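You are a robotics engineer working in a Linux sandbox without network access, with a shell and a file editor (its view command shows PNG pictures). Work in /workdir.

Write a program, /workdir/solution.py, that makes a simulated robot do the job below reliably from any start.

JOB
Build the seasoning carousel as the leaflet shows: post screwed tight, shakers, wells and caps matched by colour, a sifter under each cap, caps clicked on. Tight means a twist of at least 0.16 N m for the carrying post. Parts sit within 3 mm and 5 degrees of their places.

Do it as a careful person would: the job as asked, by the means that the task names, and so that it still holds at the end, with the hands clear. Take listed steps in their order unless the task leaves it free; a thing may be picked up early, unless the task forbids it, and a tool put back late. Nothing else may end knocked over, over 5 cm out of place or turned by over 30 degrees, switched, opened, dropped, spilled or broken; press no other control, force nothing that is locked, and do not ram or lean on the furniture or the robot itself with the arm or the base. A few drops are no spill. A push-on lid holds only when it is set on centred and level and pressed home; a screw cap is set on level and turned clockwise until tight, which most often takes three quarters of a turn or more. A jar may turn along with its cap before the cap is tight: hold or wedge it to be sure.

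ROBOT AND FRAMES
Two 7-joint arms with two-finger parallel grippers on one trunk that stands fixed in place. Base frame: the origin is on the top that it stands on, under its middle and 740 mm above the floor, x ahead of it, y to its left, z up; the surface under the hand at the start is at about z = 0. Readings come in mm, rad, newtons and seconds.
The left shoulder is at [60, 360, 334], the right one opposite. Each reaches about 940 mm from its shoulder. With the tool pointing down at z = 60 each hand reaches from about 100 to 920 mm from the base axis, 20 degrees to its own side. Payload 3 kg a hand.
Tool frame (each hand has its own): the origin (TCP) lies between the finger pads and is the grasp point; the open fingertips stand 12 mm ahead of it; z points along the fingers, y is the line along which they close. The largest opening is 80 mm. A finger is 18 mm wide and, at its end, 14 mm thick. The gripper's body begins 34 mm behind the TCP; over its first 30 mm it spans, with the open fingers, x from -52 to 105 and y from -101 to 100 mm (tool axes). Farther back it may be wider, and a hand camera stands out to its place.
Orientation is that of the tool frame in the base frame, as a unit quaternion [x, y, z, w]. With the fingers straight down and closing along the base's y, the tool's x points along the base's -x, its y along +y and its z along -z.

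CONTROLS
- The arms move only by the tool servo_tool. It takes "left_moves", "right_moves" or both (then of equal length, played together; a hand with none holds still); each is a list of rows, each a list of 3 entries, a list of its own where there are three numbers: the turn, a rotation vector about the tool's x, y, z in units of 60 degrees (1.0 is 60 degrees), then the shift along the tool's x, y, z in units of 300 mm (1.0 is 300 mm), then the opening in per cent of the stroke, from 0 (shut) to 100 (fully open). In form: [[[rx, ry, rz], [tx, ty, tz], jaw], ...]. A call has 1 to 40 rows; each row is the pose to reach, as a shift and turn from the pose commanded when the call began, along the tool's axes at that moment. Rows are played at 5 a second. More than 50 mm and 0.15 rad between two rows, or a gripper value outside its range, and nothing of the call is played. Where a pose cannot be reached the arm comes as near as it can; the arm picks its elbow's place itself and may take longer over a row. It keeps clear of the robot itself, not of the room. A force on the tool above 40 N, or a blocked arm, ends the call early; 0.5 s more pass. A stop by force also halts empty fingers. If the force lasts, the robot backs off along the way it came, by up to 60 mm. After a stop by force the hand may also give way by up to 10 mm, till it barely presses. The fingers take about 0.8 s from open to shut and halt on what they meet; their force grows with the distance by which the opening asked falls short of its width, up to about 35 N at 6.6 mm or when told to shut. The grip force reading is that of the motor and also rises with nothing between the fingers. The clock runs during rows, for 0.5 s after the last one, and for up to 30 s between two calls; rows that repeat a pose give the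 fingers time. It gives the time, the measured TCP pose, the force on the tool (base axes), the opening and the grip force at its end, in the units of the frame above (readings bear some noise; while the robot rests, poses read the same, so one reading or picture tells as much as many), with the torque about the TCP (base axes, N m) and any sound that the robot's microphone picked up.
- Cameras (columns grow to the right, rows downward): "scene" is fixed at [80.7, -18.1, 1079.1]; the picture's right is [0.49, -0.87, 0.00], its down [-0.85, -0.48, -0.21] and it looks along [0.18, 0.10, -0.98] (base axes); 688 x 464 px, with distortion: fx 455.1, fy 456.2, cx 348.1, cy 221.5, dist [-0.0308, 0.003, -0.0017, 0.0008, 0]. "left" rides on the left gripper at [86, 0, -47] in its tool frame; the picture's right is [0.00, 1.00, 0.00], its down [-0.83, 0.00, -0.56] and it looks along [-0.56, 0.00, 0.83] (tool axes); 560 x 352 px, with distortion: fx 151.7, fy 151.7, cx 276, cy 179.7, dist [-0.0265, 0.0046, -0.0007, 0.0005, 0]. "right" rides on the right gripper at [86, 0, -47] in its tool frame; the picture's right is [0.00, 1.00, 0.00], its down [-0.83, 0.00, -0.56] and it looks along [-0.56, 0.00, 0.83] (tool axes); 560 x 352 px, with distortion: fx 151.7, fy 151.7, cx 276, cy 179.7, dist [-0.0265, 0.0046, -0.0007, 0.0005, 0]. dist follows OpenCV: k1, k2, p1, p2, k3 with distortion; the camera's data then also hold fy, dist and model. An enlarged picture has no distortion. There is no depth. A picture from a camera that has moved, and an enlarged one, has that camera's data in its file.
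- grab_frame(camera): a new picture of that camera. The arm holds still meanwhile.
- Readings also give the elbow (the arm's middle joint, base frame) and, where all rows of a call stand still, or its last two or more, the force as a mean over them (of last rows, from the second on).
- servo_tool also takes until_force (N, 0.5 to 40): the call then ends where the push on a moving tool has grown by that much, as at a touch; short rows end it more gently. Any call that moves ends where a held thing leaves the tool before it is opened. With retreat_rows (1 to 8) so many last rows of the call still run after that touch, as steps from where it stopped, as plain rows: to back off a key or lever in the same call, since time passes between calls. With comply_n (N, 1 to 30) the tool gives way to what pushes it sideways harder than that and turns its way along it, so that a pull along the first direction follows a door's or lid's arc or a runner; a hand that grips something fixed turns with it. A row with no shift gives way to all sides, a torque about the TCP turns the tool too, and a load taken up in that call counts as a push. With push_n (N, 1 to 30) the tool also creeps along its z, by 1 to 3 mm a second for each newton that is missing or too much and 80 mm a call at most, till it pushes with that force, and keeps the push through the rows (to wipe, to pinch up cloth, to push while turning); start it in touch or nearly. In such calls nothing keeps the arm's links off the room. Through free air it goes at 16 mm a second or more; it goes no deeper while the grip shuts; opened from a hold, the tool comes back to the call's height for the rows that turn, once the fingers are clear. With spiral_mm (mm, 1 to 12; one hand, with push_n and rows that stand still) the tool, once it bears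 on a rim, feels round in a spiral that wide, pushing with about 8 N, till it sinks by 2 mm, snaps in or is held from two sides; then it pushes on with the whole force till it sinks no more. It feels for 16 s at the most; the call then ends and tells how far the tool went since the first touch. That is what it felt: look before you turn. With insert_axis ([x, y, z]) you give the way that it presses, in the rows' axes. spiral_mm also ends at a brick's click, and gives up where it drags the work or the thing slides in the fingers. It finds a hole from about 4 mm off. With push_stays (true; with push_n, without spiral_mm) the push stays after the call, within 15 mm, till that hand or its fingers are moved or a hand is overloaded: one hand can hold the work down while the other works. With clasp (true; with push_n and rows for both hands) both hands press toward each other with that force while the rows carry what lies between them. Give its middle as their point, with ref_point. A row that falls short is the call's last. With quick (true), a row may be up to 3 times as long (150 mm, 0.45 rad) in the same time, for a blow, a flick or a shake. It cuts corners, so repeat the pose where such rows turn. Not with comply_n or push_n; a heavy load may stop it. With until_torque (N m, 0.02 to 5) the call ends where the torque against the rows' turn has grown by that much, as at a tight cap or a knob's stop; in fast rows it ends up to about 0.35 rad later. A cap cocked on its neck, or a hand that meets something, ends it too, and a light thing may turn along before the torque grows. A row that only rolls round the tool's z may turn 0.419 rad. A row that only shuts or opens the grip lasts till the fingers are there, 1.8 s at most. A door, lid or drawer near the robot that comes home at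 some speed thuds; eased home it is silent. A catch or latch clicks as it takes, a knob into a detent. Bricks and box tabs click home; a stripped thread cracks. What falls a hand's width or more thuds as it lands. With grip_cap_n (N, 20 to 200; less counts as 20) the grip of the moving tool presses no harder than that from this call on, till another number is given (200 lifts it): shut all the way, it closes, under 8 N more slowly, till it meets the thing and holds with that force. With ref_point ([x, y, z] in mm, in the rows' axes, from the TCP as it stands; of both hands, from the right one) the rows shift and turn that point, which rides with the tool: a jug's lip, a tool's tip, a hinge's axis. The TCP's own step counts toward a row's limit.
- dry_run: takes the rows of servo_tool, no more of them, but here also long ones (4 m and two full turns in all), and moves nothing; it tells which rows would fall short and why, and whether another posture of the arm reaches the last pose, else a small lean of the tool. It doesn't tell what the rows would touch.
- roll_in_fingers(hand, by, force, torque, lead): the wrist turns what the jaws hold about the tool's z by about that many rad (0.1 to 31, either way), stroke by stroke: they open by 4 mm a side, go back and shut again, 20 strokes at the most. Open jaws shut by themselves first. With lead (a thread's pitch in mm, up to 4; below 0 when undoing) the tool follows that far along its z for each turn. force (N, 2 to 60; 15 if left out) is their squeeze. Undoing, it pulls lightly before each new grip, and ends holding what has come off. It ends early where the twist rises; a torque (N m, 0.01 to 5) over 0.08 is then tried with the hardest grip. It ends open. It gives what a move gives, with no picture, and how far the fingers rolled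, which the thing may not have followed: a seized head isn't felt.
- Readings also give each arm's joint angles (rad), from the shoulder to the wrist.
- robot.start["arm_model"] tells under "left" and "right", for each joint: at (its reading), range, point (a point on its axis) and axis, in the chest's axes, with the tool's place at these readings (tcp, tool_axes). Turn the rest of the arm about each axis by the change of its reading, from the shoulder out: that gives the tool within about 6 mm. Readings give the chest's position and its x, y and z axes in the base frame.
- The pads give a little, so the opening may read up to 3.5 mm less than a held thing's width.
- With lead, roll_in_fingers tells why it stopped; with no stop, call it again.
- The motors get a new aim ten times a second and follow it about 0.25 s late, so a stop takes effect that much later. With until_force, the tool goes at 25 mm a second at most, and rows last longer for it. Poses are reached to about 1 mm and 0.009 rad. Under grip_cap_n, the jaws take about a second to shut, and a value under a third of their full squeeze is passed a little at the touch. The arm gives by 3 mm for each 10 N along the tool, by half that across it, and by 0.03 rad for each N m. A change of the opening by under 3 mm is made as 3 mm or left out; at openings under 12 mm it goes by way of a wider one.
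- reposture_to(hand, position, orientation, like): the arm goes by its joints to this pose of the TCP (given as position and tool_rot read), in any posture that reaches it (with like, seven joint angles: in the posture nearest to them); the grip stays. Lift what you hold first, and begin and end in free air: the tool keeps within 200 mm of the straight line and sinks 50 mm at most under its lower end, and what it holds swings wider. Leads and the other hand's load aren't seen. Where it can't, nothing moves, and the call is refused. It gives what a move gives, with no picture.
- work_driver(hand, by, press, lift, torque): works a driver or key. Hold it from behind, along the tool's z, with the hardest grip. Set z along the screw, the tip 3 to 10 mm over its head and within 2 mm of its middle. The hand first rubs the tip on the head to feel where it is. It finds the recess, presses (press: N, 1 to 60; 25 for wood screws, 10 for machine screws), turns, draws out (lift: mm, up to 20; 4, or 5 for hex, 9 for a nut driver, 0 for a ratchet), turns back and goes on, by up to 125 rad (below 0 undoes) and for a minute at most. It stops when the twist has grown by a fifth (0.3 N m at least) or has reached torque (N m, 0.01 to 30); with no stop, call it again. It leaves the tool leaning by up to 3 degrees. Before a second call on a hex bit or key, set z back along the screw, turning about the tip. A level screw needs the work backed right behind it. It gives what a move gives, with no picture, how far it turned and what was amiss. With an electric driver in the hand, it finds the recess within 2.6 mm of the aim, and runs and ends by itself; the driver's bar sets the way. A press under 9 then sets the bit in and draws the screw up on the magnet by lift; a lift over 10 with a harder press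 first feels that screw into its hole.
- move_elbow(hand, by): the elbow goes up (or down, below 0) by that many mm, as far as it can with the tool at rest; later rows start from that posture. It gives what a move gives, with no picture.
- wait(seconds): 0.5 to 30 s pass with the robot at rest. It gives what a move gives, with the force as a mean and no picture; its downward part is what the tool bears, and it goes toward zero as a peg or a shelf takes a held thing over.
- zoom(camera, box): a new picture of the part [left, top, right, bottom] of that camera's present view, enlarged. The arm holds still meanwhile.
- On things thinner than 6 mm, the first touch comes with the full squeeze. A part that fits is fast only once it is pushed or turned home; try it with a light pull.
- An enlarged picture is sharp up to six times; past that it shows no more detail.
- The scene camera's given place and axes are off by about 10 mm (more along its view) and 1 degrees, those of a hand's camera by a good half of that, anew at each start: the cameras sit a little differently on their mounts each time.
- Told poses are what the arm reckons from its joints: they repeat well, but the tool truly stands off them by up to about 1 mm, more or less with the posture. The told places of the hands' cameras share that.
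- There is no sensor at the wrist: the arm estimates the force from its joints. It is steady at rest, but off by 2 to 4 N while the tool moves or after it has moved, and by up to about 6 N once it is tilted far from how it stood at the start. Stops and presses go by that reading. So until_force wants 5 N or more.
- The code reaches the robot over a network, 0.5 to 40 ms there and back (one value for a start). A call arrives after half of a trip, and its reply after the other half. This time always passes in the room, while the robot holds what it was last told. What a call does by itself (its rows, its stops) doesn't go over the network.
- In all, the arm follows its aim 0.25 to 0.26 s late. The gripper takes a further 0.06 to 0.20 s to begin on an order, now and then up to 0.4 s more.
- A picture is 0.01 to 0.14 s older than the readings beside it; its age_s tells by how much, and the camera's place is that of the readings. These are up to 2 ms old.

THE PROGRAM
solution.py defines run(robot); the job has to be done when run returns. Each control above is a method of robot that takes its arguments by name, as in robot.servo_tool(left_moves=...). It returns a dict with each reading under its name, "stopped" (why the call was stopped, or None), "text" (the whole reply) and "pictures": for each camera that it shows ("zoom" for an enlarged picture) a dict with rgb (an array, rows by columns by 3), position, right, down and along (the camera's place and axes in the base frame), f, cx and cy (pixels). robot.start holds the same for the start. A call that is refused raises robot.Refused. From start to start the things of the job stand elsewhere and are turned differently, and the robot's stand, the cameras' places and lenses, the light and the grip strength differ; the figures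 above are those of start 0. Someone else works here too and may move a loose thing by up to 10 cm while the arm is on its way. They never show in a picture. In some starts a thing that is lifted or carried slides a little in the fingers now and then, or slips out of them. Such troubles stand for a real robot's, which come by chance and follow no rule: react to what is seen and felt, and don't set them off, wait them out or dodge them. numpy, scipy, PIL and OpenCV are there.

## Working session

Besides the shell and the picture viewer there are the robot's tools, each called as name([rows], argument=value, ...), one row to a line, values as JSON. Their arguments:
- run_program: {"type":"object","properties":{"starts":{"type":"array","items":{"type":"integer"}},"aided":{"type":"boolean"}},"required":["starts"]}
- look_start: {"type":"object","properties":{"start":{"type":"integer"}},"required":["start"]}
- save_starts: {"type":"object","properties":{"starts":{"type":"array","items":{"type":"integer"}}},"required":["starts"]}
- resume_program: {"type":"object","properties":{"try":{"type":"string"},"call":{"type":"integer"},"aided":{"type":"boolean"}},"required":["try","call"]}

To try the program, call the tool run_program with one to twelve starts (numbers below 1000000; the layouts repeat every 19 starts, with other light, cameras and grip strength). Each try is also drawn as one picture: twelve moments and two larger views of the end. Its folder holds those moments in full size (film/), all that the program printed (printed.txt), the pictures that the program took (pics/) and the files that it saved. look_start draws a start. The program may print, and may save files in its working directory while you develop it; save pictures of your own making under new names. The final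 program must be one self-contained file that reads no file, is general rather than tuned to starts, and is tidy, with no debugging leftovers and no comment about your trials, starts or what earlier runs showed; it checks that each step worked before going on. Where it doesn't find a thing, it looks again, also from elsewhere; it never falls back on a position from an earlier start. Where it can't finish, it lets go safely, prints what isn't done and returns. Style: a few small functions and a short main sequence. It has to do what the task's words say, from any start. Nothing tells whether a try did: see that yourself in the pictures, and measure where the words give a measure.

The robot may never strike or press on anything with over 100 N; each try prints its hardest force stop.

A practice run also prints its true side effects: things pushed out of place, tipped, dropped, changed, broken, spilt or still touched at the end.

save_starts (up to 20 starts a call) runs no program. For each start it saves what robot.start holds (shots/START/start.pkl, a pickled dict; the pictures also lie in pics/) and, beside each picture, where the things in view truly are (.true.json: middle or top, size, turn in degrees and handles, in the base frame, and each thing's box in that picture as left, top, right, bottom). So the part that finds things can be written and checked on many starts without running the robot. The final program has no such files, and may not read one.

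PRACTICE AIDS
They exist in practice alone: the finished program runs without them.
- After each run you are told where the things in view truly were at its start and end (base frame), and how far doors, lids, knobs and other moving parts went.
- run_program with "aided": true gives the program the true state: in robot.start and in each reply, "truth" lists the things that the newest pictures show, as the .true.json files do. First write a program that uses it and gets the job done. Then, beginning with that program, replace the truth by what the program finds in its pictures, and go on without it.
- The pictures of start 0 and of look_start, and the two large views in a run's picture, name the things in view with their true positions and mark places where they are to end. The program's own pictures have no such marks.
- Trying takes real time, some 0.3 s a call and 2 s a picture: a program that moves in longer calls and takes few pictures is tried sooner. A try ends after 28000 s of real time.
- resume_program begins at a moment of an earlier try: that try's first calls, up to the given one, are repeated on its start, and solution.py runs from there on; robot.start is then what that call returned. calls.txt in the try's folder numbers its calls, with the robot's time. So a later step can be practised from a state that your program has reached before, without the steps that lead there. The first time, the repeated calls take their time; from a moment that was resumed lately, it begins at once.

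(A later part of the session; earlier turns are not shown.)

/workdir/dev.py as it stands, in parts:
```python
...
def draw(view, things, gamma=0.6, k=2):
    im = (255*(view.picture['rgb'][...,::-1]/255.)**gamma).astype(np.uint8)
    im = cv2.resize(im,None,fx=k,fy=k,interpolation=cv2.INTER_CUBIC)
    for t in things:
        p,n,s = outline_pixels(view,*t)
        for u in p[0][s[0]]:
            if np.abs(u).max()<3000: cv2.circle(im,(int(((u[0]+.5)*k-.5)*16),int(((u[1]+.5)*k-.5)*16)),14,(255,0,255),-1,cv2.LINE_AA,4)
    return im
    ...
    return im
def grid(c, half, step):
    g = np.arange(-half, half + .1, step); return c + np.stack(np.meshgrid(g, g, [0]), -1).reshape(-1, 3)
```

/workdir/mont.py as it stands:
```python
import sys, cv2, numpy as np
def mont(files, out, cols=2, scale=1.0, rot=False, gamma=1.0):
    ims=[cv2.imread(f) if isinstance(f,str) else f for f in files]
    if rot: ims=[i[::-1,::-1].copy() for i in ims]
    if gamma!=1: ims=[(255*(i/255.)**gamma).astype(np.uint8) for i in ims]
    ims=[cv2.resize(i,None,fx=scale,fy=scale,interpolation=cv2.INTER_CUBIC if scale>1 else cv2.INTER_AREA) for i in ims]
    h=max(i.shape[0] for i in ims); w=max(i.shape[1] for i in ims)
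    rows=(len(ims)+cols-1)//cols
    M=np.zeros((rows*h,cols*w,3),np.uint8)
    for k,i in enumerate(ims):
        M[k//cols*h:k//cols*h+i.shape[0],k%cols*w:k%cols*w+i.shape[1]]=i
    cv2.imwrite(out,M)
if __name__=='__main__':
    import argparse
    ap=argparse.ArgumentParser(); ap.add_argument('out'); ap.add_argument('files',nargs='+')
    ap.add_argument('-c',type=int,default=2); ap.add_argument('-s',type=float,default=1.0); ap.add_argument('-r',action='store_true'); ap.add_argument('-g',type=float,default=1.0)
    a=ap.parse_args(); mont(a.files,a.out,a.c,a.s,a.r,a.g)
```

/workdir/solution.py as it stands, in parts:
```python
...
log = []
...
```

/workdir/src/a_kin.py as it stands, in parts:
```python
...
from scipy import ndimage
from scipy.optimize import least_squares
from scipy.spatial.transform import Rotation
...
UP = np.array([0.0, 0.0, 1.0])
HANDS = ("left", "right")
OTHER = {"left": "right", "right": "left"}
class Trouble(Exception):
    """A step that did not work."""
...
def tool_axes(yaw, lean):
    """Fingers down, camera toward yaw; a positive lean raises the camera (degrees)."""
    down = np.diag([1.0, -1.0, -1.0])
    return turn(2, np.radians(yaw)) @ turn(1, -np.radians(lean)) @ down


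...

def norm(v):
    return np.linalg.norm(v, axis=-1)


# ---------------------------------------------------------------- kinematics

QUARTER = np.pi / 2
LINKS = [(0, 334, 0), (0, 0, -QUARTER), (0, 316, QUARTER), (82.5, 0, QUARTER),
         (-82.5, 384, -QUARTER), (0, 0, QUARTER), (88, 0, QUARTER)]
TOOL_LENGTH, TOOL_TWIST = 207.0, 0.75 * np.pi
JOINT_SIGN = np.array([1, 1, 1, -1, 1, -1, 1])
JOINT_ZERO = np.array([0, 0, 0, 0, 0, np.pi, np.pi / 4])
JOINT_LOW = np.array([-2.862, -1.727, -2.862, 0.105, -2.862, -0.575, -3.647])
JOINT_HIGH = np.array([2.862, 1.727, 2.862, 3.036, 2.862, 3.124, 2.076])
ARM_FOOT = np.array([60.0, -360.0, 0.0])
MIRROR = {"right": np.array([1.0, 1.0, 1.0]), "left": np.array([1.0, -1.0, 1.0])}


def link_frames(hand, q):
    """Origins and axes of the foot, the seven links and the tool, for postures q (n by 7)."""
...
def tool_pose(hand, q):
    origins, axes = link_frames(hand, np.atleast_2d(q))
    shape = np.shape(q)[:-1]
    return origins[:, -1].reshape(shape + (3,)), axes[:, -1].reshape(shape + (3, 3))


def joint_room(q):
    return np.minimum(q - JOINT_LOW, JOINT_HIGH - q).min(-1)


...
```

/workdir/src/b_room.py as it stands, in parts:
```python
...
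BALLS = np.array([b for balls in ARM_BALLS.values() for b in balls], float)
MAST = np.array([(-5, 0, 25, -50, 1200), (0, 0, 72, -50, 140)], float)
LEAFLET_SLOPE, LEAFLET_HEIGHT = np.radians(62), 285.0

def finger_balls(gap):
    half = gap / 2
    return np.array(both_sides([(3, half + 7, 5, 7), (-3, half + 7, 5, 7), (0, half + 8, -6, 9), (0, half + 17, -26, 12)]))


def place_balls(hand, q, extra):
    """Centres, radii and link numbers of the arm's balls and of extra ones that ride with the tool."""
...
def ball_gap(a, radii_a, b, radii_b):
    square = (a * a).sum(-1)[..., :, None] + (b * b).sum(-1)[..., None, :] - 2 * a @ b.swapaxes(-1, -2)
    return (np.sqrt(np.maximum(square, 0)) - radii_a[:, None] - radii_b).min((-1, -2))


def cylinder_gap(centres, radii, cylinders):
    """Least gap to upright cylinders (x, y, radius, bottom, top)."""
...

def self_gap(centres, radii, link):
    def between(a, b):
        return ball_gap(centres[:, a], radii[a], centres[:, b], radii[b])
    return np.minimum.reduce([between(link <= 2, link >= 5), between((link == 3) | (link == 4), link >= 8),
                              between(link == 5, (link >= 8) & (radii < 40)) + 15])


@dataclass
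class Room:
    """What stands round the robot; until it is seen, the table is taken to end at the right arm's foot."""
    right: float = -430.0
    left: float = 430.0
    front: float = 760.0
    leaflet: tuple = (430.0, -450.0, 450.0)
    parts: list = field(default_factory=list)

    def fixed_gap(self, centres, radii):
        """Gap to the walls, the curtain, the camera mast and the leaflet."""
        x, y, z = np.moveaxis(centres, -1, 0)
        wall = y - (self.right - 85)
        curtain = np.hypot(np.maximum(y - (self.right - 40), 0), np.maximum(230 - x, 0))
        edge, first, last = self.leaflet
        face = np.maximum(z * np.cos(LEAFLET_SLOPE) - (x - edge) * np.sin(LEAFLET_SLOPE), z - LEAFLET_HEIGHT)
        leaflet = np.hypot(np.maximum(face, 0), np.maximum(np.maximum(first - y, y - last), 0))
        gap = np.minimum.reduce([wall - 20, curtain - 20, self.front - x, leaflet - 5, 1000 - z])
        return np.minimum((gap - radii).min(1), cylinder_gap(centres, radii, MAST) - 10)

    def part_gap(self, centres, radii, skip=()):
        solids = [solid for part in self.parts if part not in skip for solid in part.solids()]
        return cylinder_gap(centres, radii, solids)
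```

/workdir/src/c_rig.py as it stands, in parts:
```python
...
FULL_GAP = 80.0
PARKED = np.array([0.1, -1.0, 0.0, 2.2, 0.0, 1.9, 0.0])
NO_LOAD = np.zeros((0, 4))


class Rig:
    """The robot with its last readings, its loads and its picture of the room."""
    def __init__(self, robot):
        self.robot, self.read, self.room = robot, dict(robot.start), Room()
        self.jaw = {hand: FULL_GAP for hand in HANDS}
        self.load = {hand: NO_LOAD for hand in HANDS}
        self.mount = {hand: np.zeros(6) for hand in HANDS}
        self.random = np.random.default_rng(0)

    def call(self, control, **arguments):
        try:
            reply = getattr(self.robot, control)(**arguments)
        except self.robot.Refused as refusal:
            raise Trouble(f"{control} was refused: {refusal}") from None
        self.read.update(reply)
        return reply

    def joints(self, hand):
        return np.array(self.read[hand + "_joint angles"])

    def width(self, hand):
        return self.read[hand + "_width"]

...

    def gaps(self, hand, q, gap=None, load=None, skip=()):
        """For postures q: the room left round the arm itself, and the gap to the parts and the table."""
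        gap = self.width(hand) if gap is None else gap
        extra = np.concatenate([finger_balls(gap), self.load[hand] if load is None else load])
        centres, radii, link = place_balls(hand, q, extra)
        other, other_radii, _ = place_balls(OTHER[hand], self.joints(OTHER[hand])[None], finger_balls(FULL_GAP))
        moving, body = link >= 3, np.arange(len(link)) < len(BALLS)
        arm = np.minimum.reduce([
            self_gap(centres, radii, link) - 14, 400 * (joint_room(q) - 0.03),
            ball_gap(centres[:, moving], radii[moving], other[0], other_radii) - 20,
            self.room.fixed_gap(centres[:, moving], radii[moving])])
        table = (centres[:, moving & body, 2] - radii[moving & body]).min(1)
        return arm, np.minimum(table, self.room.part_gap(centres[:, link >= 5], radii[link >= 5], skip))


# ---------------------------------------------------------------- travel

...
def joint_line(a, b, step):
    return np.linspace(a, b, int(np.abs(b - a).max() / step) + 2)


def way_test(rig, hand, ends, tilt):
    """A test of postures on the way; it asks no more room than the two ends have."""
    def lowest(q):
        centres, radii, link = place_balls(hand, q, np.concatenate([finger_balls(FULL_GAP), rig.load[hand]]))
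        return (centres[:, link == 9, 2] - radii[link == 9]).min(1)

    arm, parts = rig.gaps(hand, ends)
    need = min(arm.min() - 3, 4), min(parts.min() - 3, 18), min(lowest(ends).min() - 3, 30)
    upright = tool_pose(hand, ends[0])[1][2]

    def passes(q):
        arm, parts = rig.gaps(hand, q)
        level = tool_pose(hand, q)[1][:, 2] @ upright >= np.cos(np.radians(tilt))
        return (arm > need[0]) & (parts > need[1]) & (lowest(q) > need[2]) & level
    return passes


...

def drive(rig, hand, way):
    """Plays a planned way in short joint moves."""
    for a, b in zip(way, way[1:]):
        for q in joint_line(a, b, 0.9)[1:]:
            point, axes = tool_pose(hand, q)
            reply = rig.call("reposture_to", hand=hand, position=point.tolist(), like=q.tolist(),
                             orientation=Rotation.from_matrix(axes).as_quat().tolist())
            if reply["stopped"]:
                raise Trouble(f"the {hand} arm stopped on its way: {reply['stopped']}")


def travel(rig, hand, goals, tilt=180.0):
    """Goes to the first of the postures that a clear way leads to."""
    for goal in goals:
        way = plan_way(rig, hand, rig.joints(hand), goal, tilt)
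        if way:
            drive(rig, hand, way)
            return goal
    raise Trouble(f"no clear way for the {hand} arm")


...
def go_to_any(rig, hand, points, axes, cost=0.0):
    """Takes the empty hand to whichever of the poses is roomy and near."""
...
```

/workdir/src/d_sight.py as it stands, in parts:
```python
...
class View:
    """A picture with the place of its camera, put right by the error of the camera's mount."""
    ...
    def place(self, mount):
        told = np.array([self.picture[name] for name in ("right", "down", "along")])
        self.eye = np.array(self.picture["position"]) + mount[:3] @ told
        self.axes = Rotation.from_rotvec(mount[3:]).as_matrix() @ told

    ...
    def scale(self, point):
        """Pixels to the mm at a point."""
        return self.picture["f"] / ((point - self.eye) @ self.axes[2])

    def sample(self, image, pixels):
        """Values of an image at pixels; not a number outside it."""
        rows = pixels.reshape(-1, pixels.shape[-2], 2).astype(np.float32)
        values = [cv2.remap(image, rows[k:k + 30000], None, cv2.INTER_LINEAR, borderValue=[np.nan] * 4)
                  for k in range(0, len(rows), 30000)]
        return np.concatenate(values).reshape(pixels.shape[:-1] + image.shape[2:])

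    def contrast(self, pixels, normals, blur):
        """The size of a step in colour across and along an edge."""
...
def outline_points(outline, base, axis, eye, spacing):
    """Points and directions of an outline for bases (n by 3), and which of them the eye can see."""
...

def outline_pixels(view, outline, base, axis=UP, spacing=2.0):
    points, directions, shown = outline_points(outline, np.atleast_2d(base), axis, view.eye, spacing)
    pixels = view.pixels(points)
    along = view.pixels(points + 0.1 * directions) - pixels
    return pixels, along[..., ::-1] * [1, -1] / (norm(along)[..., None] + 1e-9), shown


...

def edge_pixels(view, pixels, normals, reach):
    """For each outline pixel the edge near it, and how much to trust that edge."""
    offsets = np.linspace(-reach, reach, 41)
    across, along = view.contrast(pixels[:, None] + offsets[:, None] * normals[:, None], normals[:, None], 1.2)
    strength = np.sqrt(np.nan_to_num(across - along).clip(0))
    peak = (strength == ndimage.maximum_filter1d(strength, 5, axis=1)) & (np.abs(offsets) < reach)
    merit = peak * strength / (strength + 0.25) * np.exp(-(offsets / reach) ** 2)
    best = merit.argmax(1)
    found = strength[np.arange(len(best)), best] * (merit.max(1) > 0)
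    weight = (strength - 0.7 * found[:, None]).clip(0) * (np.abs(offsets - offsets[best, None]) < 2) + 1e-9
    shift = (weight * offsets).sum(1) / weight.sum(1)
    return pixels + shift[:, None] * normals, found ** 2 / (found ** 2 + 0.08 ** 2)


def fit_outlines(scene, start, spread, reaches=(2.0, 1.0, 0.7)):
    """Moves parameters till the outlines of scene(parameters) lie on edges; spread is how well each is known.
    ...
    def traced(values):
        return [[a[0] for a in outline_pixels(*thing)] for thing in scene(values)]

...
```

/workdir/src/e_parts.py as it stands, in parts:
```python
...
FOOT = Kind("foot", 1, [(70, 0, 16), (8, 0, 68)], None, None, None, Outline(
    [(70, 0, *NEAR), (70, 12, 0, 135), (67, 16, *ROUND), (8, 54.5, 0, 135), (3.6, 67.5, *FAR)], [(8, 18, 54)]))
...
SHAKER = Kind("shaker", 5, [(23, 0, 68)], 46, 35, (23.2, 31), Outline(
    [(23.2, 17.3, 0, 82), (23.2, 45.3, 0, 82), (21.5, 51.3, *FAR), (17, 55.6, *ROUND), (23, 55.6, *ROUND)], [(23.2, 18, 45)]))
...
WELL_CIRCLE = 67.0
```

View /workdir/tmp/a.png

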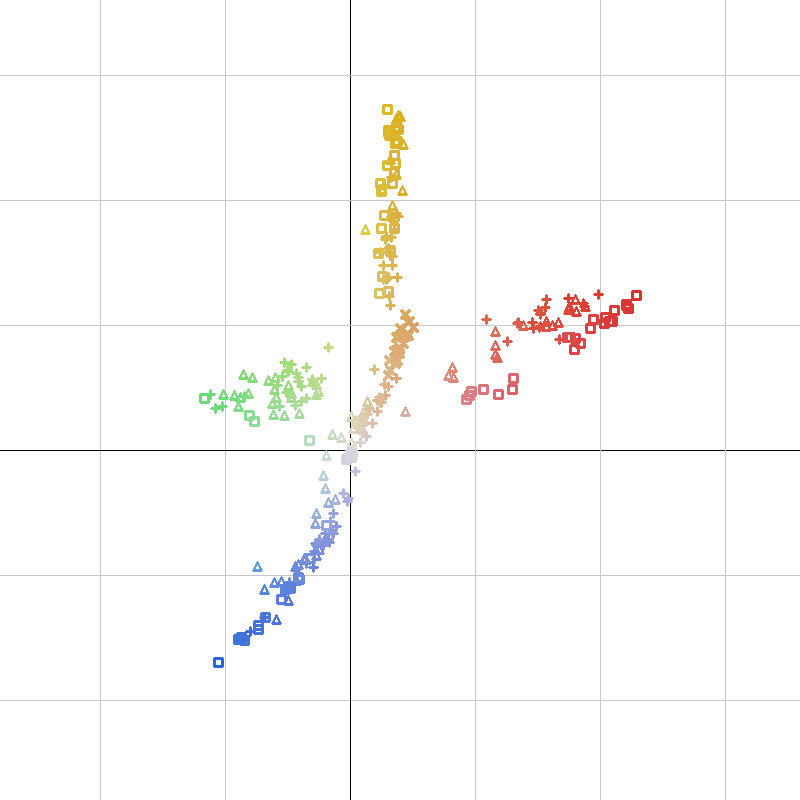

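```bash
cd /workdir && python - <<'E'
import re
p='src/a_kin.py'; s=open(p).read()
s=s.replace("from scipy.optimize import least_squares","from scipy.optimize import least_squares, linear_sum_assignment")
s=s.replace('''def norm(v):
    return np.linalg.norm(v, axis=-1)
''','''def norm(v):
    return np.linalg.norm(v, axis=-1)


def heading(angle):
    """Level unit vectors at angles from the base's x."""
    return np.stack([np.cos(angle), np.sin(angle), np.zeros_like(angle)], -1)


def grid(*ranges):
    """All combinations of the values, one to a row."""
    return np.stack(np.meshgrid(*ranges, indexing="ij"), -1).reshape(-1, len(ranges)).astype(float)


def around(point, reach, step):
    """A level grid of points round a point."""
    offsets = np.arange(-reach, reach + step / 2, step)
    return point + grid(offsets, offsets, [0])
''')
open(p,'w').write(s)

p='src/b_room.py'; s=open(p).read()
i=s.index('def self_gap')
s=s[:i]+'''def self_gap(centres, radii, link):
    def between(a, b):
        return ball_gap(centres[:, a], radii[a], centres[:, b], radii[b])
    return np.minimum.reduce([between(link <= 2, (link == 5) | (link == 6)), between(link <= 4, link >= 8) - 11,
                              between(link == 5, (link >= 8) & (radii < 40)) + 25])


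@dataclass
class Room:
    """What stands round the robot. What is not seen yet is taken to be near and high."""
    right: float = -430.0
    left: float = 430.0
    front: float = 760.0
    leaflet: tuple = (420.0, -700.0, 700.0)
    clutter: float = 110.0
    parts: list = field(default_factory=list)

    def fixed_gap(self, centres, radii):
        """Gap to the walls, the curtain, the cabinet beside the table, the camera mast and the leaflet."""
        x, y, z = np.moveaxis(centres, -1, 0)
        wall = y - (self.right - 85)
        curtain = np.hypot(np.maximum(y - (self.right - 40), 0), np.maximum(230 - x, 0))
        cabinet = np.hypot(np.maximum(self.left - y, 0), np.maximum(z - 60, 0))
        edge, first, last = self.leaflet
        face = np.maximum(z * np.cos(LEAFLET_SLOPE) - (x - edge) * np.sin(LEAFLET_SLOPE), z - LEAFLET_HEIGHT)
        leaflet = np.hypot(np.maximum(face, 0), np.maximum(np.maximum(first - y, y - last), 0))
        gap = np.minimum.reduce([wall - 20, curtain - 20, cabinet, self.front - x, leaflet - 5, 1000 - z])
        return np.minimum((gap - radii).min(1), cylinder_gap(centres, radii, MAST) - 10)

    def part_gap(self, centres, radii, skip=()):
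        solids = [solid for part in self.parts if part not in skip for solid in part.solids()]
        return cylinder_gap(centres, radii, solids)
'''
open(p,'w').write(s)

p='src/c_rig.py'; s=open(p).read()
s=s.replace('''        self.mount = {hand: np.zeros(6) for hand in HANDS}
''','''        self.mount = {hand: np.zeros(6) for hand in HANDS}
        self.lens = {hand: self.lens_of(hand, robot.start["pictures"][hand]) for hand in HANDS}
''')
s=s.replace('''    def joints(self, hand):''','''    def lens_of(self, hand, picture):
        axes = np.array([picture[name] for name in ("right", "down", "along")]) @ self.axes(hand)
        return Lens((picture["position"] - self.point(hand)) @ self.axes(hand), axes, picture["f"],
                    np.array([picture["cx"], picture["cy"]]), picture["rgb"].shape[1::-1])

    def joints(self, hand):''')
s=s.replace('''NO_LOAD = np.zeros((0, 4))
''','''NO_LOAD = np.zeros((0, 4))
Lens = namedtuple("Lens", "at axes focal centre size")
''')
i=s.index('    def gaps('); j=s.index('# ---------------------------------------------------------------- travel')
s=s[:i]+'''    def gaps(self, hand, q, gap=None, load=None, skip=(), keep=22.0, other=None):
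        """For postures q: the room left round the arm, and the gap to the parts and the table.

        keep is how far the arm is to stay from itself; other is the other arm's posture.
        """
        gap = self.width(hand) if gap is None else gap
        extra = np.concatenate([finger_balls(gap), self.load[hand] if load is None else load])
        centres, radii, link = place_balls(hand, q, extra)
        other = self.joints(OTHER[hand]) if other is None else other
        others, other_radii, _ = place_balls(OTHER[hand], other[None], finger_balls(FULL_GAP))
        moving, body = link >= 3, np.arange(len(link)) < len(BALLS)
        arm = np.minimum.reduce([
            self_gap(centres, radii, link) - keep, 400 * (joint_room(q) - 0.03),
            ball_gap(centres[:, moving], radii[moving], others[0], other_radii) - 20,
            self.room.fixed_gap(centres[:, moving], radii[moving])])
        table = (centres[:, moving & body, 2] - radii[moving & body]).min(1) - self.room.clutter
        return arm, np.minimum(table, self.room.part_gap(centres[:, link >= 5], radii[link >= 5], skip))


'''+s[j:]
s=s.replace('''    need = min(arm.min() - 3, 4), min(parts.min() - 3, 18), min(lowest(ends).min() - 3, 30)''',
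'''    need = min(arm.min() - 3, 2), min(parts.min() - 3, 18), min(lowest(ends).min() - 3, 30 + rig.room.clutter)''')
s=s.replace('''        if way:
            drive(rig, hand, way)
            return goal
''','''        if way and drive(rig, hand, way):
            return goal
''')
i=s.index('def drive('); j=s.index('def travel(')
s=s[:i]+'''def drive(rig, hand, way):
    """Plays a planned way in short joint moves; tells whether the robot took them all."""
    for a, b in zip(way, way[1:]):
        for q in joint_line(a, b, 0.9)[1:]:
            point, axes = tool_pose(hand, q)
            try:
                reply = rig.call("reposture_to", hand=hand, position=point.tolist(), like=q.tolist(),
                                 orientation=Rotation.from_matrix(axes).as_quat().tolist())
            except Trouble:
                return False
            if reply["stopped"]:
                raise Trouble(f"the {hand} arm stopped on its way: {reply['stopped']}")
    return True


'''+s[j:]
open(p,'w').write(s)

p='src/d_sight.py'; s=open(p).read()
s=s.replace('''    def sample(self, image, pixels):''','''    def shows(self, points, margin=0.0):
        """Which points lie in the picture by a margin (mm), and above the fingers."""
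        local = (points - self.eye) @ self.axes.T
        pixels, edge = self.pixels(points), margin * self.scale(points)[..., None]
        inside = (pixels > edge) & (pixels < self.tones.shape[1::-1] - edge)
        return inside.all(-1) & (local[..., 1] + margin < 0.42 * local[..., 2])

    def sample(self, image, pixels):''')
i=s.index('def outline_pixels'); j=s.index('def edge_pixels')
s=s[:i]+'''def edge_lines(view, points, directions):
    """Pixels and normals in the picture of edges through points."""
    pixels = view.pixels(points)
    along = view.pixels(points + 0.1 * directions) - pixels
    return pixels, along[..., ::-1] * [1, -1] / (norm(along)[..., None] + 1e-9)


def edge_match(view, points, directions, slack):
    """From -1 to 1, how well the picture has such edges; slack (mm) is how far off they may lie."""
    blur = np.clip(round(2 * slack * view.scale(points.reshape(-1, 3).mean(0))) / 2, 1, 12)
    across, along = view.contrast(*edge_lines(view, points, directions), blur)
    return np.nan_to_num((across - 2 * along) / (across + 2 * along + 0.06 ** 2))


def outline_score(view, outline, bases, axis=UP, slack=1.0):
    """The share of the outline that lies on edges, for each base."""
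    points, directions, shown = outline_points(outline, bases, axis, view.eye, 3.0 + slack)
    return (edge_match(view, points, directions, slack) * shown).sum(1) / np.maximum(shown.sum(1), 1)


def outline_pixels(view, outline, base, axis=UP):
    points, directions, shown = outline_points(outline, base[None], axis, view.eye, 2.0)
    return *edge_lines(view, points[0], directions[0]), shown[0]


'''+s[j:]
s=s.replace("return [[a[0] for a in outline_pixels(*thing)] for thing in scene(values)]","return [outline_pixels(*thing) for thing in scene(values)]")
s+='''

def photograph(rig, hand, points):
    """An enlarged picture that takes in the points."""
    lens = rig.lens[hand]
    local = ((points - rig.point(hand)) @ rig.axes(hand) - lens.at) @ lens.axes.T
    pixels = np.clip(local[:, :2] / np.maximum(local[:, 2:], 1) * lens.focal + lens.centre, 0, lens.size)
    box = [*np.floor(pixels.min(0)), *np.ceil(pixels.max(0))]
    rig.call("wait", seconds=0.5)
    return View(rig.call("zoom", camera=hand, box=[int(side) for side in box])["pictures"]["zoom"], rig.mount[hand])


def drum(base, radius, height):
    """Points on the rims of an upright drum."""
    ring = base + radius * heading(np.arange(12) * np.pi / 6)
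    return np.concatenate([ring, ring + height * UP])
'''
open(p,'w').write(s)
s=open('dev.py').read().replace("for u in p[0][s[0]]:","for u in p[s]:").replace("def grid(c, half, step):","def grid_(c, half, step):"); open('dev.py','w').write(s)
E
cat >> src/e_parts.py <<'E'

# Colours as (log red/green, log yellow/blue).
COLOURS = {"blue": (-0.2, -0.5), "yellow": (0.15, 0.95), "red": (0.8, 0.45), "black": (0.02, 0.05), "green": (-0.33, 0.22)}


@dataclass(eq=False)
class Part:
    """base is the middle of its underside. A turntable has a spin, and its wells' colours counted from there."""
    kind: Kind
    base: np.ndarray
    colour: str = ""
    mounted: bool = False
    spin: float = 0.0
    wells: tuple = ()

    def __str__(self):
        return f"{self.colour} {self.kind.name}".strip()

    def solids(self):
        x, y, z = self.base
        return [(x, y, radius, z + bottom, z + top) for radius, bottom, top in self.kind.solids]


def well_bases(base, spin):
    """The five wells of a turntable, for one spin or many."""
    return base + WELL_CIRCLE * heading(np.add.outer(spin, np.arange(5) * 0.4 * np.pi))


def paint_of(views, kind, base):
    """The colour of a part's paint ring, as far as the views show it."""
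    radius, height = kind.paint
    outward = heading(np.arange(24) * np.pi / 12)
    points, tones = base + radius * outward + height * UP, []
    for view in views:
        facing = ((view.eye - points) * outward).sum(1) > 0.15 * norm(view.eye - points)
        shown = view.shows(points) & (facing | (kind is not SHAKER))
        tones.append(view.sample(view.tones, view.pixels(points)[None])[0, shown])
    tones = np.concatenate(tones)
    red, green, blue = np.nanmedian(tones, 0) if len(tones) else np.zeros(3)
    return np.array([red - green, (red + green) / 2 - blue])


def deal_colours(paints, names=tuple(COLOURS)):
    """Gives each paint another of the colours, so that they fit best."""
    misfit = norm(np.array(paints)[:, None] - [COLOURS[name] for name in names]) ** 2
    return [names[k] for k in linear_sum_assignment(misfit)[1]]
E
cat > src/f_survey.py <<'E'


# ---------------------------------------------------------------- looking round

def joint_score(views, outline, bases, slack):
    """An outline's score over those of the views that show each base."""
    total, count = np.zeros(len(bases)), np.full(len(bases), 0.3)
    for view in views:
        shown = view.shows(bases + max(rim[1] for rim in outline.rims) * UP, 20) & view.shows(bases, 20)
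        if shown.any():
            total[shown] += outline_score(view, outline, bases[shown], slack=slack)
            count[shown] += 1
    return total / count


def likely_places(views, outline, room, count):
    """The best (score, base) of an outline on the table."""
    xs, ys = np.arange(50, 640, 5), np.arange(room.right, room.left, 5)
    bases = grid(xs, ys, [0])
    score = joint_score(views, outline, bases, 2.5)
    peaks = np.flatnonzero(score == ndimage.maximum_filter(score.reshape(len(xs), -1), 5).ravel())
    places = []
    for peak in peaks[np.argsort(-score[peaks])][:count]:
        near = around(bases[peak], 4, 1)
        fine = joint_score(views, outline, near, 1.0)
        places.append((fine.max(), near[fine.argmax()]))
    return sorted(places, key=lambda place: -place[0])


def line_scores(views, starts, ends, slack):
    """How well straight edges between pairs of points are seen."""
    points = starts[:, None] + np.linspace(0, 1, 30)[:, None] * (ends - starts)[:, None]
    total, count = np.zeros(len(starts)), np.full(len(starts), 5.0)
    for view in views:
        shown = view.shows(points)
        total += (edge_match(view, points, (ends - starts)[:, None] / 100, slack) * shown).sum(1)
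        count += shown.sum(1)
    return total / count


def table_edge(view, side):
    """The y of the first long straight edge to a side (1 or -1) of the arms, or of the last table in view."""
    y, slant = grid(side * np.arange(380, 900, 4), np.arange(-8, 9, 4)).T
    starts, ends = np.c_[np.full(len(y), 170), y - slant, 0 * y], np.c_[np.full(len(y), 480), y + slant, 0 * y]
    score = line_scores([view], starts, ends, 3.0)
    found = (score > 0.6) | ~view.shows((starts + ends) / 2, 10) | (np.abs(y) == np.abs(y).max())
    return y[found.argmax()]


def leaflet_place(views, room):
    """(x of the nearer end of its lower edge, first y, last y) of the leaflet that leans at the back of the table."""
    x, y, yaw = grid(np.arange(400, 640, 4), np.arange(room.right + 200, room.left - 200, 30), np.arange(-0.15, 0.16, 0.015)).T
    middle, half = np.c_[x, y, 0 * x], LEAFLET_WIDTH / 2 * heading(yaw + QUARTER)
    best = np.argsort(-line_scores(views, middle - half, middle + half, 3.0))[:12]
    shift = np.arange(-60, 61, 3)[:, None, None] * heading(yaw[best] + QUARTER)
    middle, half = (middle[best] + shift).reshape(-1, 3), np.tile(half[best], (len(shift), 1))
    rise = 70 * (np.cos(LEAFLET_SLOPE) * np.cross(half, UP) / norm(half)[:, None] + np.sin(LEAFLET_SLOPE) * UP)
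    score = (2 * line_scores(views, middle - half, middle + half, 3.0)
             + sum(line_scores(views, corner, corner + rise, 3.0) for corner in (middle - half, middle + half))) / 4
    k = score.argmax()
    return score[k], middle[k], half[k]


def look_from(rig, hand, point, distance, leans, yaws=np.arange(0, 360, 15)):
    """Takes the empty hand to where its camera has a point before it."""
    lens = rig.lens[hand]
    axes = np.array([tool_axes(yaw, lean) for yaw in yaws for lean in leans])
    sight = np.array([0, -0.2, 0.98]) @ lens.axes
    go_to_any(rig, hand, point - axes @ (lens.at + distance * sight), axes)


def overview(rig, y, x=330.0):
    """A picture of the table's whole depth, from high above."""
    hand = "left" if y > 0 else "right"
    look_from(rig, hand, np.array([x, y, 0]), 430, [22], [180, 172, 188])
    return photograph(rig, hand, np.array([(x - 280, y - 100, 0), (x + 300, y + 100, 0)]))


def find_foot(view, near, reach):
    """The foot's place as one picture shows it, its height taken from its size."""
    bases = around(near, reach, 2)
    base = bases[outline_score(view, FOOT.outline, bases, slack=2).argmax()]
    sight = (view.eye - base) / norm(view.eye - base)
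    bases = np.concatenate([around(base + nearer * sight, 3, 1) for nearer in np.arange(-24, 25, 2)])
    base = bases[outline_score(view, FOOT.outline, bases, slack=0.6).argmax()]
    return fit_outlines(lambda place: [(view, FOOT.outline, place, UP)], base, [5, 5, 8], (1.5, 1.0, 0.7))


def fit_mount(views, bases):
    """The error of a camera's mount and the foot's place that make the views agree, and how well they do."""
    def scene(values):
        for view in views:
            view.place(values[:6])
        return [(view, FOOT.outline, np.append(values[6:], 0), UP) for view in views]

    def misses(values):
        gaps = [view.eye + seen @ view.axes - base for (view, _, base, _), seen in zip(scene(values), sights)]
        return np.concatenate([*gaps, values[:6] / spread[:6] / 4])

    spread = np.array([6, 6, 8, 0.01, 0.01, 0.01, 5, 5])
    sights = [view.axes @ (base - view.eye) for view, base in zip(views, bases)]
    rough = least_squares(misses, np.append(np.zeros(6), bases[0][:2]), x_scale=spread, loss="soft_l1").x
    values, share = fit_outlines(scene, rough, spread, (1.5, 1.0, 0.7, 0.7))
    return values[:6], np.append(values[6:], 0), share


def calibrate(rig, hand, foot):
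    """Finds the error of a camera's mount from pictures of the foot, taken from all round."""
    outward = np.degrees(np.arctan2(*(ARM_FOOT * MIRROR[hand] - foot.base)[1::-1]))
    views, bases = [], []
    for distance, lean, yaw in [(400, 22, 0), (300, 0, 0), (250, 8, 70), (230, 25, 110), (230, 40, 30),
                                (210, 22, -20), (250, 8, -70), (230, 25, -110), (300, 22, 180)]:
        try:
            look_from(rig, hand, foot.base, distance, [lean], outward + yaw + np.arange(-20, 21, 10))
        except Trouble:
            continue
        view = photograph(rig, hand, drum(foot.base, 105, 30))
        base, share = find_foot(view, foot.base, 36)
        if share > 0.3:
            views.append(view)
            bases.append(base)
    if len(views) < 4:
        raise Trouble(f"the {hand} camera has too few views of the foot")
    rig.mount[hand], foot.base, share = fit_mount(views, bases)
    return views, share
E
sed -i 's/^LEAFLET_SLOPE, LEAFLET_HEIGHT = np.radians(62), 285.0/LEAFLET_SLOPE, LEAFLET_HEIGHT, LEAFLET_WIDTH = np.radians(62), 285.0, 430.0/' src/b_room.py
cat > exphead.py <<'E'


import pickle, time
np.set_printoptions(precision=2, suppress=True, linewidth=160)
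def extra(r):
    return [l for l in r['text'].split('\n') if not l.startswith(('left', 'right', 'time_s', 'chest'))]
def say(rig, tag, h, r):
    print(tag, rig.point(h), 'F', rig.read[h + '_ft_force'], 'T', rig.read[h + '_ft_torque'], 'w', rig.width(h), rig.read[h + '_gripper_force'], r['stopped'], extra(r))
E
cat > exp.py <<'E'
def run(robot):
    rig = Rig(robot); room = rig.room; log = {}
    first = []
    for hand, y in (('left', 150), ('right', -150)):
        look_from(rig, hand, np.array([330., y, 0]), 430, [22], [180, 172, 188])
        first.append(photograph(rig, hand, np.array([(50, y - 900, 0), (630, y + 900, 0)])))
    log['first'] = [v.picture for v in first]
    room.left, room.right = table_edge(first[0], 1), table_edge(first[1], -1)
    foot = Part(FOOT, likely_places(first, FOOT.outline, room, 3)[0][1])
    log['edges'] = room.left, room.right, foot.base.copy()
    for hand in ('right', 'left'):
        views, share = calibrate(rig, hand, foot)
        log[hand] = [v.picture for v in views], share, rig.mount[hand], foot.base.copy()
    log['survey'] = [('left' if y > 0 else 'right', overview(rig, y).picture) for y in np.linspace(room.left - 220, room.right + 220, 4)]
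    log['truth'] = robot.start.get('truth')
    pickle.dump(log, open('log.pkl', 'wb'))
E
cat > build.sh <<'E'
#!/bin/sh
cd /workdir
if [ "$1" = final ]; then cat src/[a-z]_*.py > solution.py; else cat src/[a-y]_*.py exphead.py exp.py > solution.py; fi
python -m py_compile solution.py
E
chmod +x build.sh; ./build.sh
```

```text
(no output)
```

run_program(starts=[0,1], aided=true)

```text
start 0: the program ran to its end; ended at 110 s after 92 calls; force stops 0; side effects: none; picture: runs/013_start0/film.png
truly, at the start (base frame, mm): thrust bearing middle [306.0, -245.0, 5.0], turned -78.0 degrees; turntable middle [380.0, -25.0, 15.0], turned -70.0 degrees; salt shaker middle [410.0, 364.0, 34.0], turned -75.0 degrees; sifter middle [116.0, 247.0, 8.0], turned -111.0 degrees; sugar shaker middle [315.0, 650.0, 34.0], turned -108.0 degrees; sifter middle [189.0, 262.0, 8.0], turned -74.0 degrees; chilli shaker middle [294.0, 331.0, 34.0], turned -97.0 degrees; sifter middle [167.0, 460.0, 8.0], turned -95.0 degrees; pepper shaker middle [370.0, 579.0, 34.0], turned -92.0 degrees; sifter middle [300.0, 541.0, 8.0], turned -82.0 degrees; cumin shaker middle [292.0, 442.0, 34.0], turned -85.0 degrees; sifter middle [100.0, 620.0, 8.0], turned -94.0 degrees; carrying post middle [390.0, -247.0, 54.0], turned -66.0 degrees; shaker cap middle [123.0, -189.0, 11.0], turned -85.0 degrees; shaker cap middle [128.0, 101.0, 11.0], turned -90.0 degrees; shaker cap middle [132.0, -7.0, 11.0], turned -95.0 degrees
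truly, at the end (base frame, mm): thrust bearing middle [306.0, -245.0, 5.0], turned -78.0 degrees; turntable middle [380.0, -25.0, 15.0], turned -70.0 degrees; salt shaker middle [410.0, 364.0, 34.0], turned -75.0 degrees; sifter middle [116.0, 247.0, 8.0], turned -111.0 degrees; sugar shaker middle [315.0, 650.0, 34.0], turned -108.0 degrees; sifter middle [189.0, 262.0, 8.0], turned -74.0 degrees; chilli shaker middle [294.0, 331.0, 34.0], turned -97.0 degrees; sifter middle [167.0, 460.0, 8.0], turned -95.0 degrees; pepper shaker middle [370.0, 579.0, 34.0], turned -92.0 degrees; sifter middle [300.0, 541.0, 8.0], turned -82.0 degrees; cumin shaker middle [292.0, 442.0, 34.0], turned -85.0 degrees; carrying post middle [390.0, -247.0, 54.0], turned -66.0 degrees; shaker cap middle [123.0, -189.0, 11.0], turned -85.0 degrees; shaker cap middle [128.0, 101.0, 11.0], turned -90.0 degrees; shaker cap middle [132.0, -7.0, 11.0], turned -95.0 degrees; shaker cap middle [218.0, -213.0, 11.0], turned -122.0 degrees

start 1: the program ran to its end; ended at 104 s after 90 calls; force stops 0; side effects: none; picture: runs/013_start1/film.png
truly, at the start (base frame, mm): thrust bearing middle [301.0, -636.0, 5.0], turned -70.0 degrees; turntable middle [380.0, -425.0, 15.0], turned -70.0 degrees; salt shaker middle [406.0, 31.0, 34.0], turned -76.0 degrees; sifter middle [300.0, -86.0, 8.0], turned -66.0 degrees; sugar shaker middle [361.0, 238.0, 34.0], turned -125.0 degrees; sifter middle [178.0, -30.0, 8.0], turned -106.0 degrees; chilli shaker middle [402.0, -73.0, 34.0], turned -110.0 degrees; sifter middle [133.0, 64.0, 8.0], turned -81.0 degrees; pepper shaker middle [286.0, 82.0, 34.0], turned -97.0 degrees; sifter middle [287.0, 151.0, 8.0], turned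 -94.0 degrees; cumin shaker middle [328.0, 8.0, 34.0], turned -117.0 degrees; sifter middle [152.0, 190.0, 8.0], turned -68.0 degrees; carrying post middle [372.0, -633.0, 54.0], turned -79.0 degrees; shaker cap middle [157.0, -567.0, 11.0], turned -90.0 degrees; shaker cap middle [181.0, -323.0, 11.0], turned -111.0 degrees; shaker cap middle [211.0, -417.0, 11.0], turned -114.0 degrees
truly, at the end (base frame, mm): thrust bearing middle [301.0, -636.0, 5.0], turned -70.0 degrees; turntable middle [380.0, -425.0, 15.0], turned -70.0 degrees; salt shaker middle [406.0, 31.0, 34.0], turned -76.0 degrees; sifter middle [300.0, -86.0, 8.0], turned -66.0 degrees; sugar shaker middle [361.0, 238.0, 34.0], turned -125.0 degrees; sifter middle [178.0, -30.0, 8.0], turned -106.0 degrees; chilli shaker middle [402.0, -73.0, 34.0], turned -110.0 degrees; sifter middle [133.0, 64.0, 8.0], turned -81.0 degrees; pepper shaker middle [286.0, 82.0, 34.0], turned -97.0 degrees; sifter middle [287.0, 151.0, 8.0], turned -94.0 degrees; cumin shaker middle [328.0, 8.0, 34.0], turned -117.0 degrees; sifter middle [152.0, 190.0, 8.0], turned -68.0 degrees; carrying post middle [372.0, -633.0, 54.0], turned -79.0 degrees; shaker cap middle [157.0, -567.0, 11.0], turned -90.0 degrees; shaker cap middle [181.0, -323.0, 11.0], turned -111.0 degrees; shaker cap middle [211.0, -417.0, 11.0], turned -114.0 degrees
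```

```bash
cd /workdir && cat > tmp/t.py <<'E'
exec(open('dev.py').read())
ims=[]
for d in sorted(glob.glob('runs/013_*')):
    log=pickle.load(open(d+'/log.pkl','rb'))
    print(d,log['edges'])
    for h in HANDS: print(h,len(log[h][0]),'%.2f'%log[h][1],log[h][2][:3],np.degrees(log[h][2][3:]),log[h][3])
    room=Room(right=log['edges'][1],left=log['edges'][0])
    views=[View(p,log[h][2]) for h,p in log['survey']]
    t=time.time(); sc,m,hf=leaflet_place(views,room); print(sc,m,hf,time.time()-t)
    for v in views[1:3]:
        im=draw(v,[],k=1)
        for c in (m-hf,m+hf): cv2.circle(im,tuple(v.pixels(c).astype(int).tolist()),4,(255,0,255),1)
        ims.append(im)
    ims.append(log['first'][1]['rgb'][...,::-1])
mont(ims,'tmp/a.png',3)
E
python tmp/t.py
```

```text
runs/013_start0 (np.float64(804.0), np.float64(-432.0), array([306., 185.,   0.]))
left 8 0.56 [ 3.29 -8.74 -2.59] [ 0.08  0.41 -0.27] [301.07 189.46   0.  ]
right 8 0.47 [ 7.38 -5.86 -5.34] [ 0.23  0.06 -0.33] [299.93 189.86   0.  ]
0.7021971924301353 [528. 239.   0.] [  0. 215.   0.] 1.1525697708129883
runs/013_start1 (np.float64(416.0), np.float64(-808.0), array([ 295., -208.,    0.]))
left 8 0.60 [-2.32  4.84 13.9 ] [ 0.29  0.09 -0.08] [ 300.72 -208.85    0.  ]
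right 9 0.53 [-2.43  5.07  0.42] [-0.35  0.35  0.48] [ 299.62 -210.19    0.  ]
0.6019455669195222 [ 547.14 -158.17    0.  ] [ 22.53 213.82   0.  ] 1.1757535934448242
```

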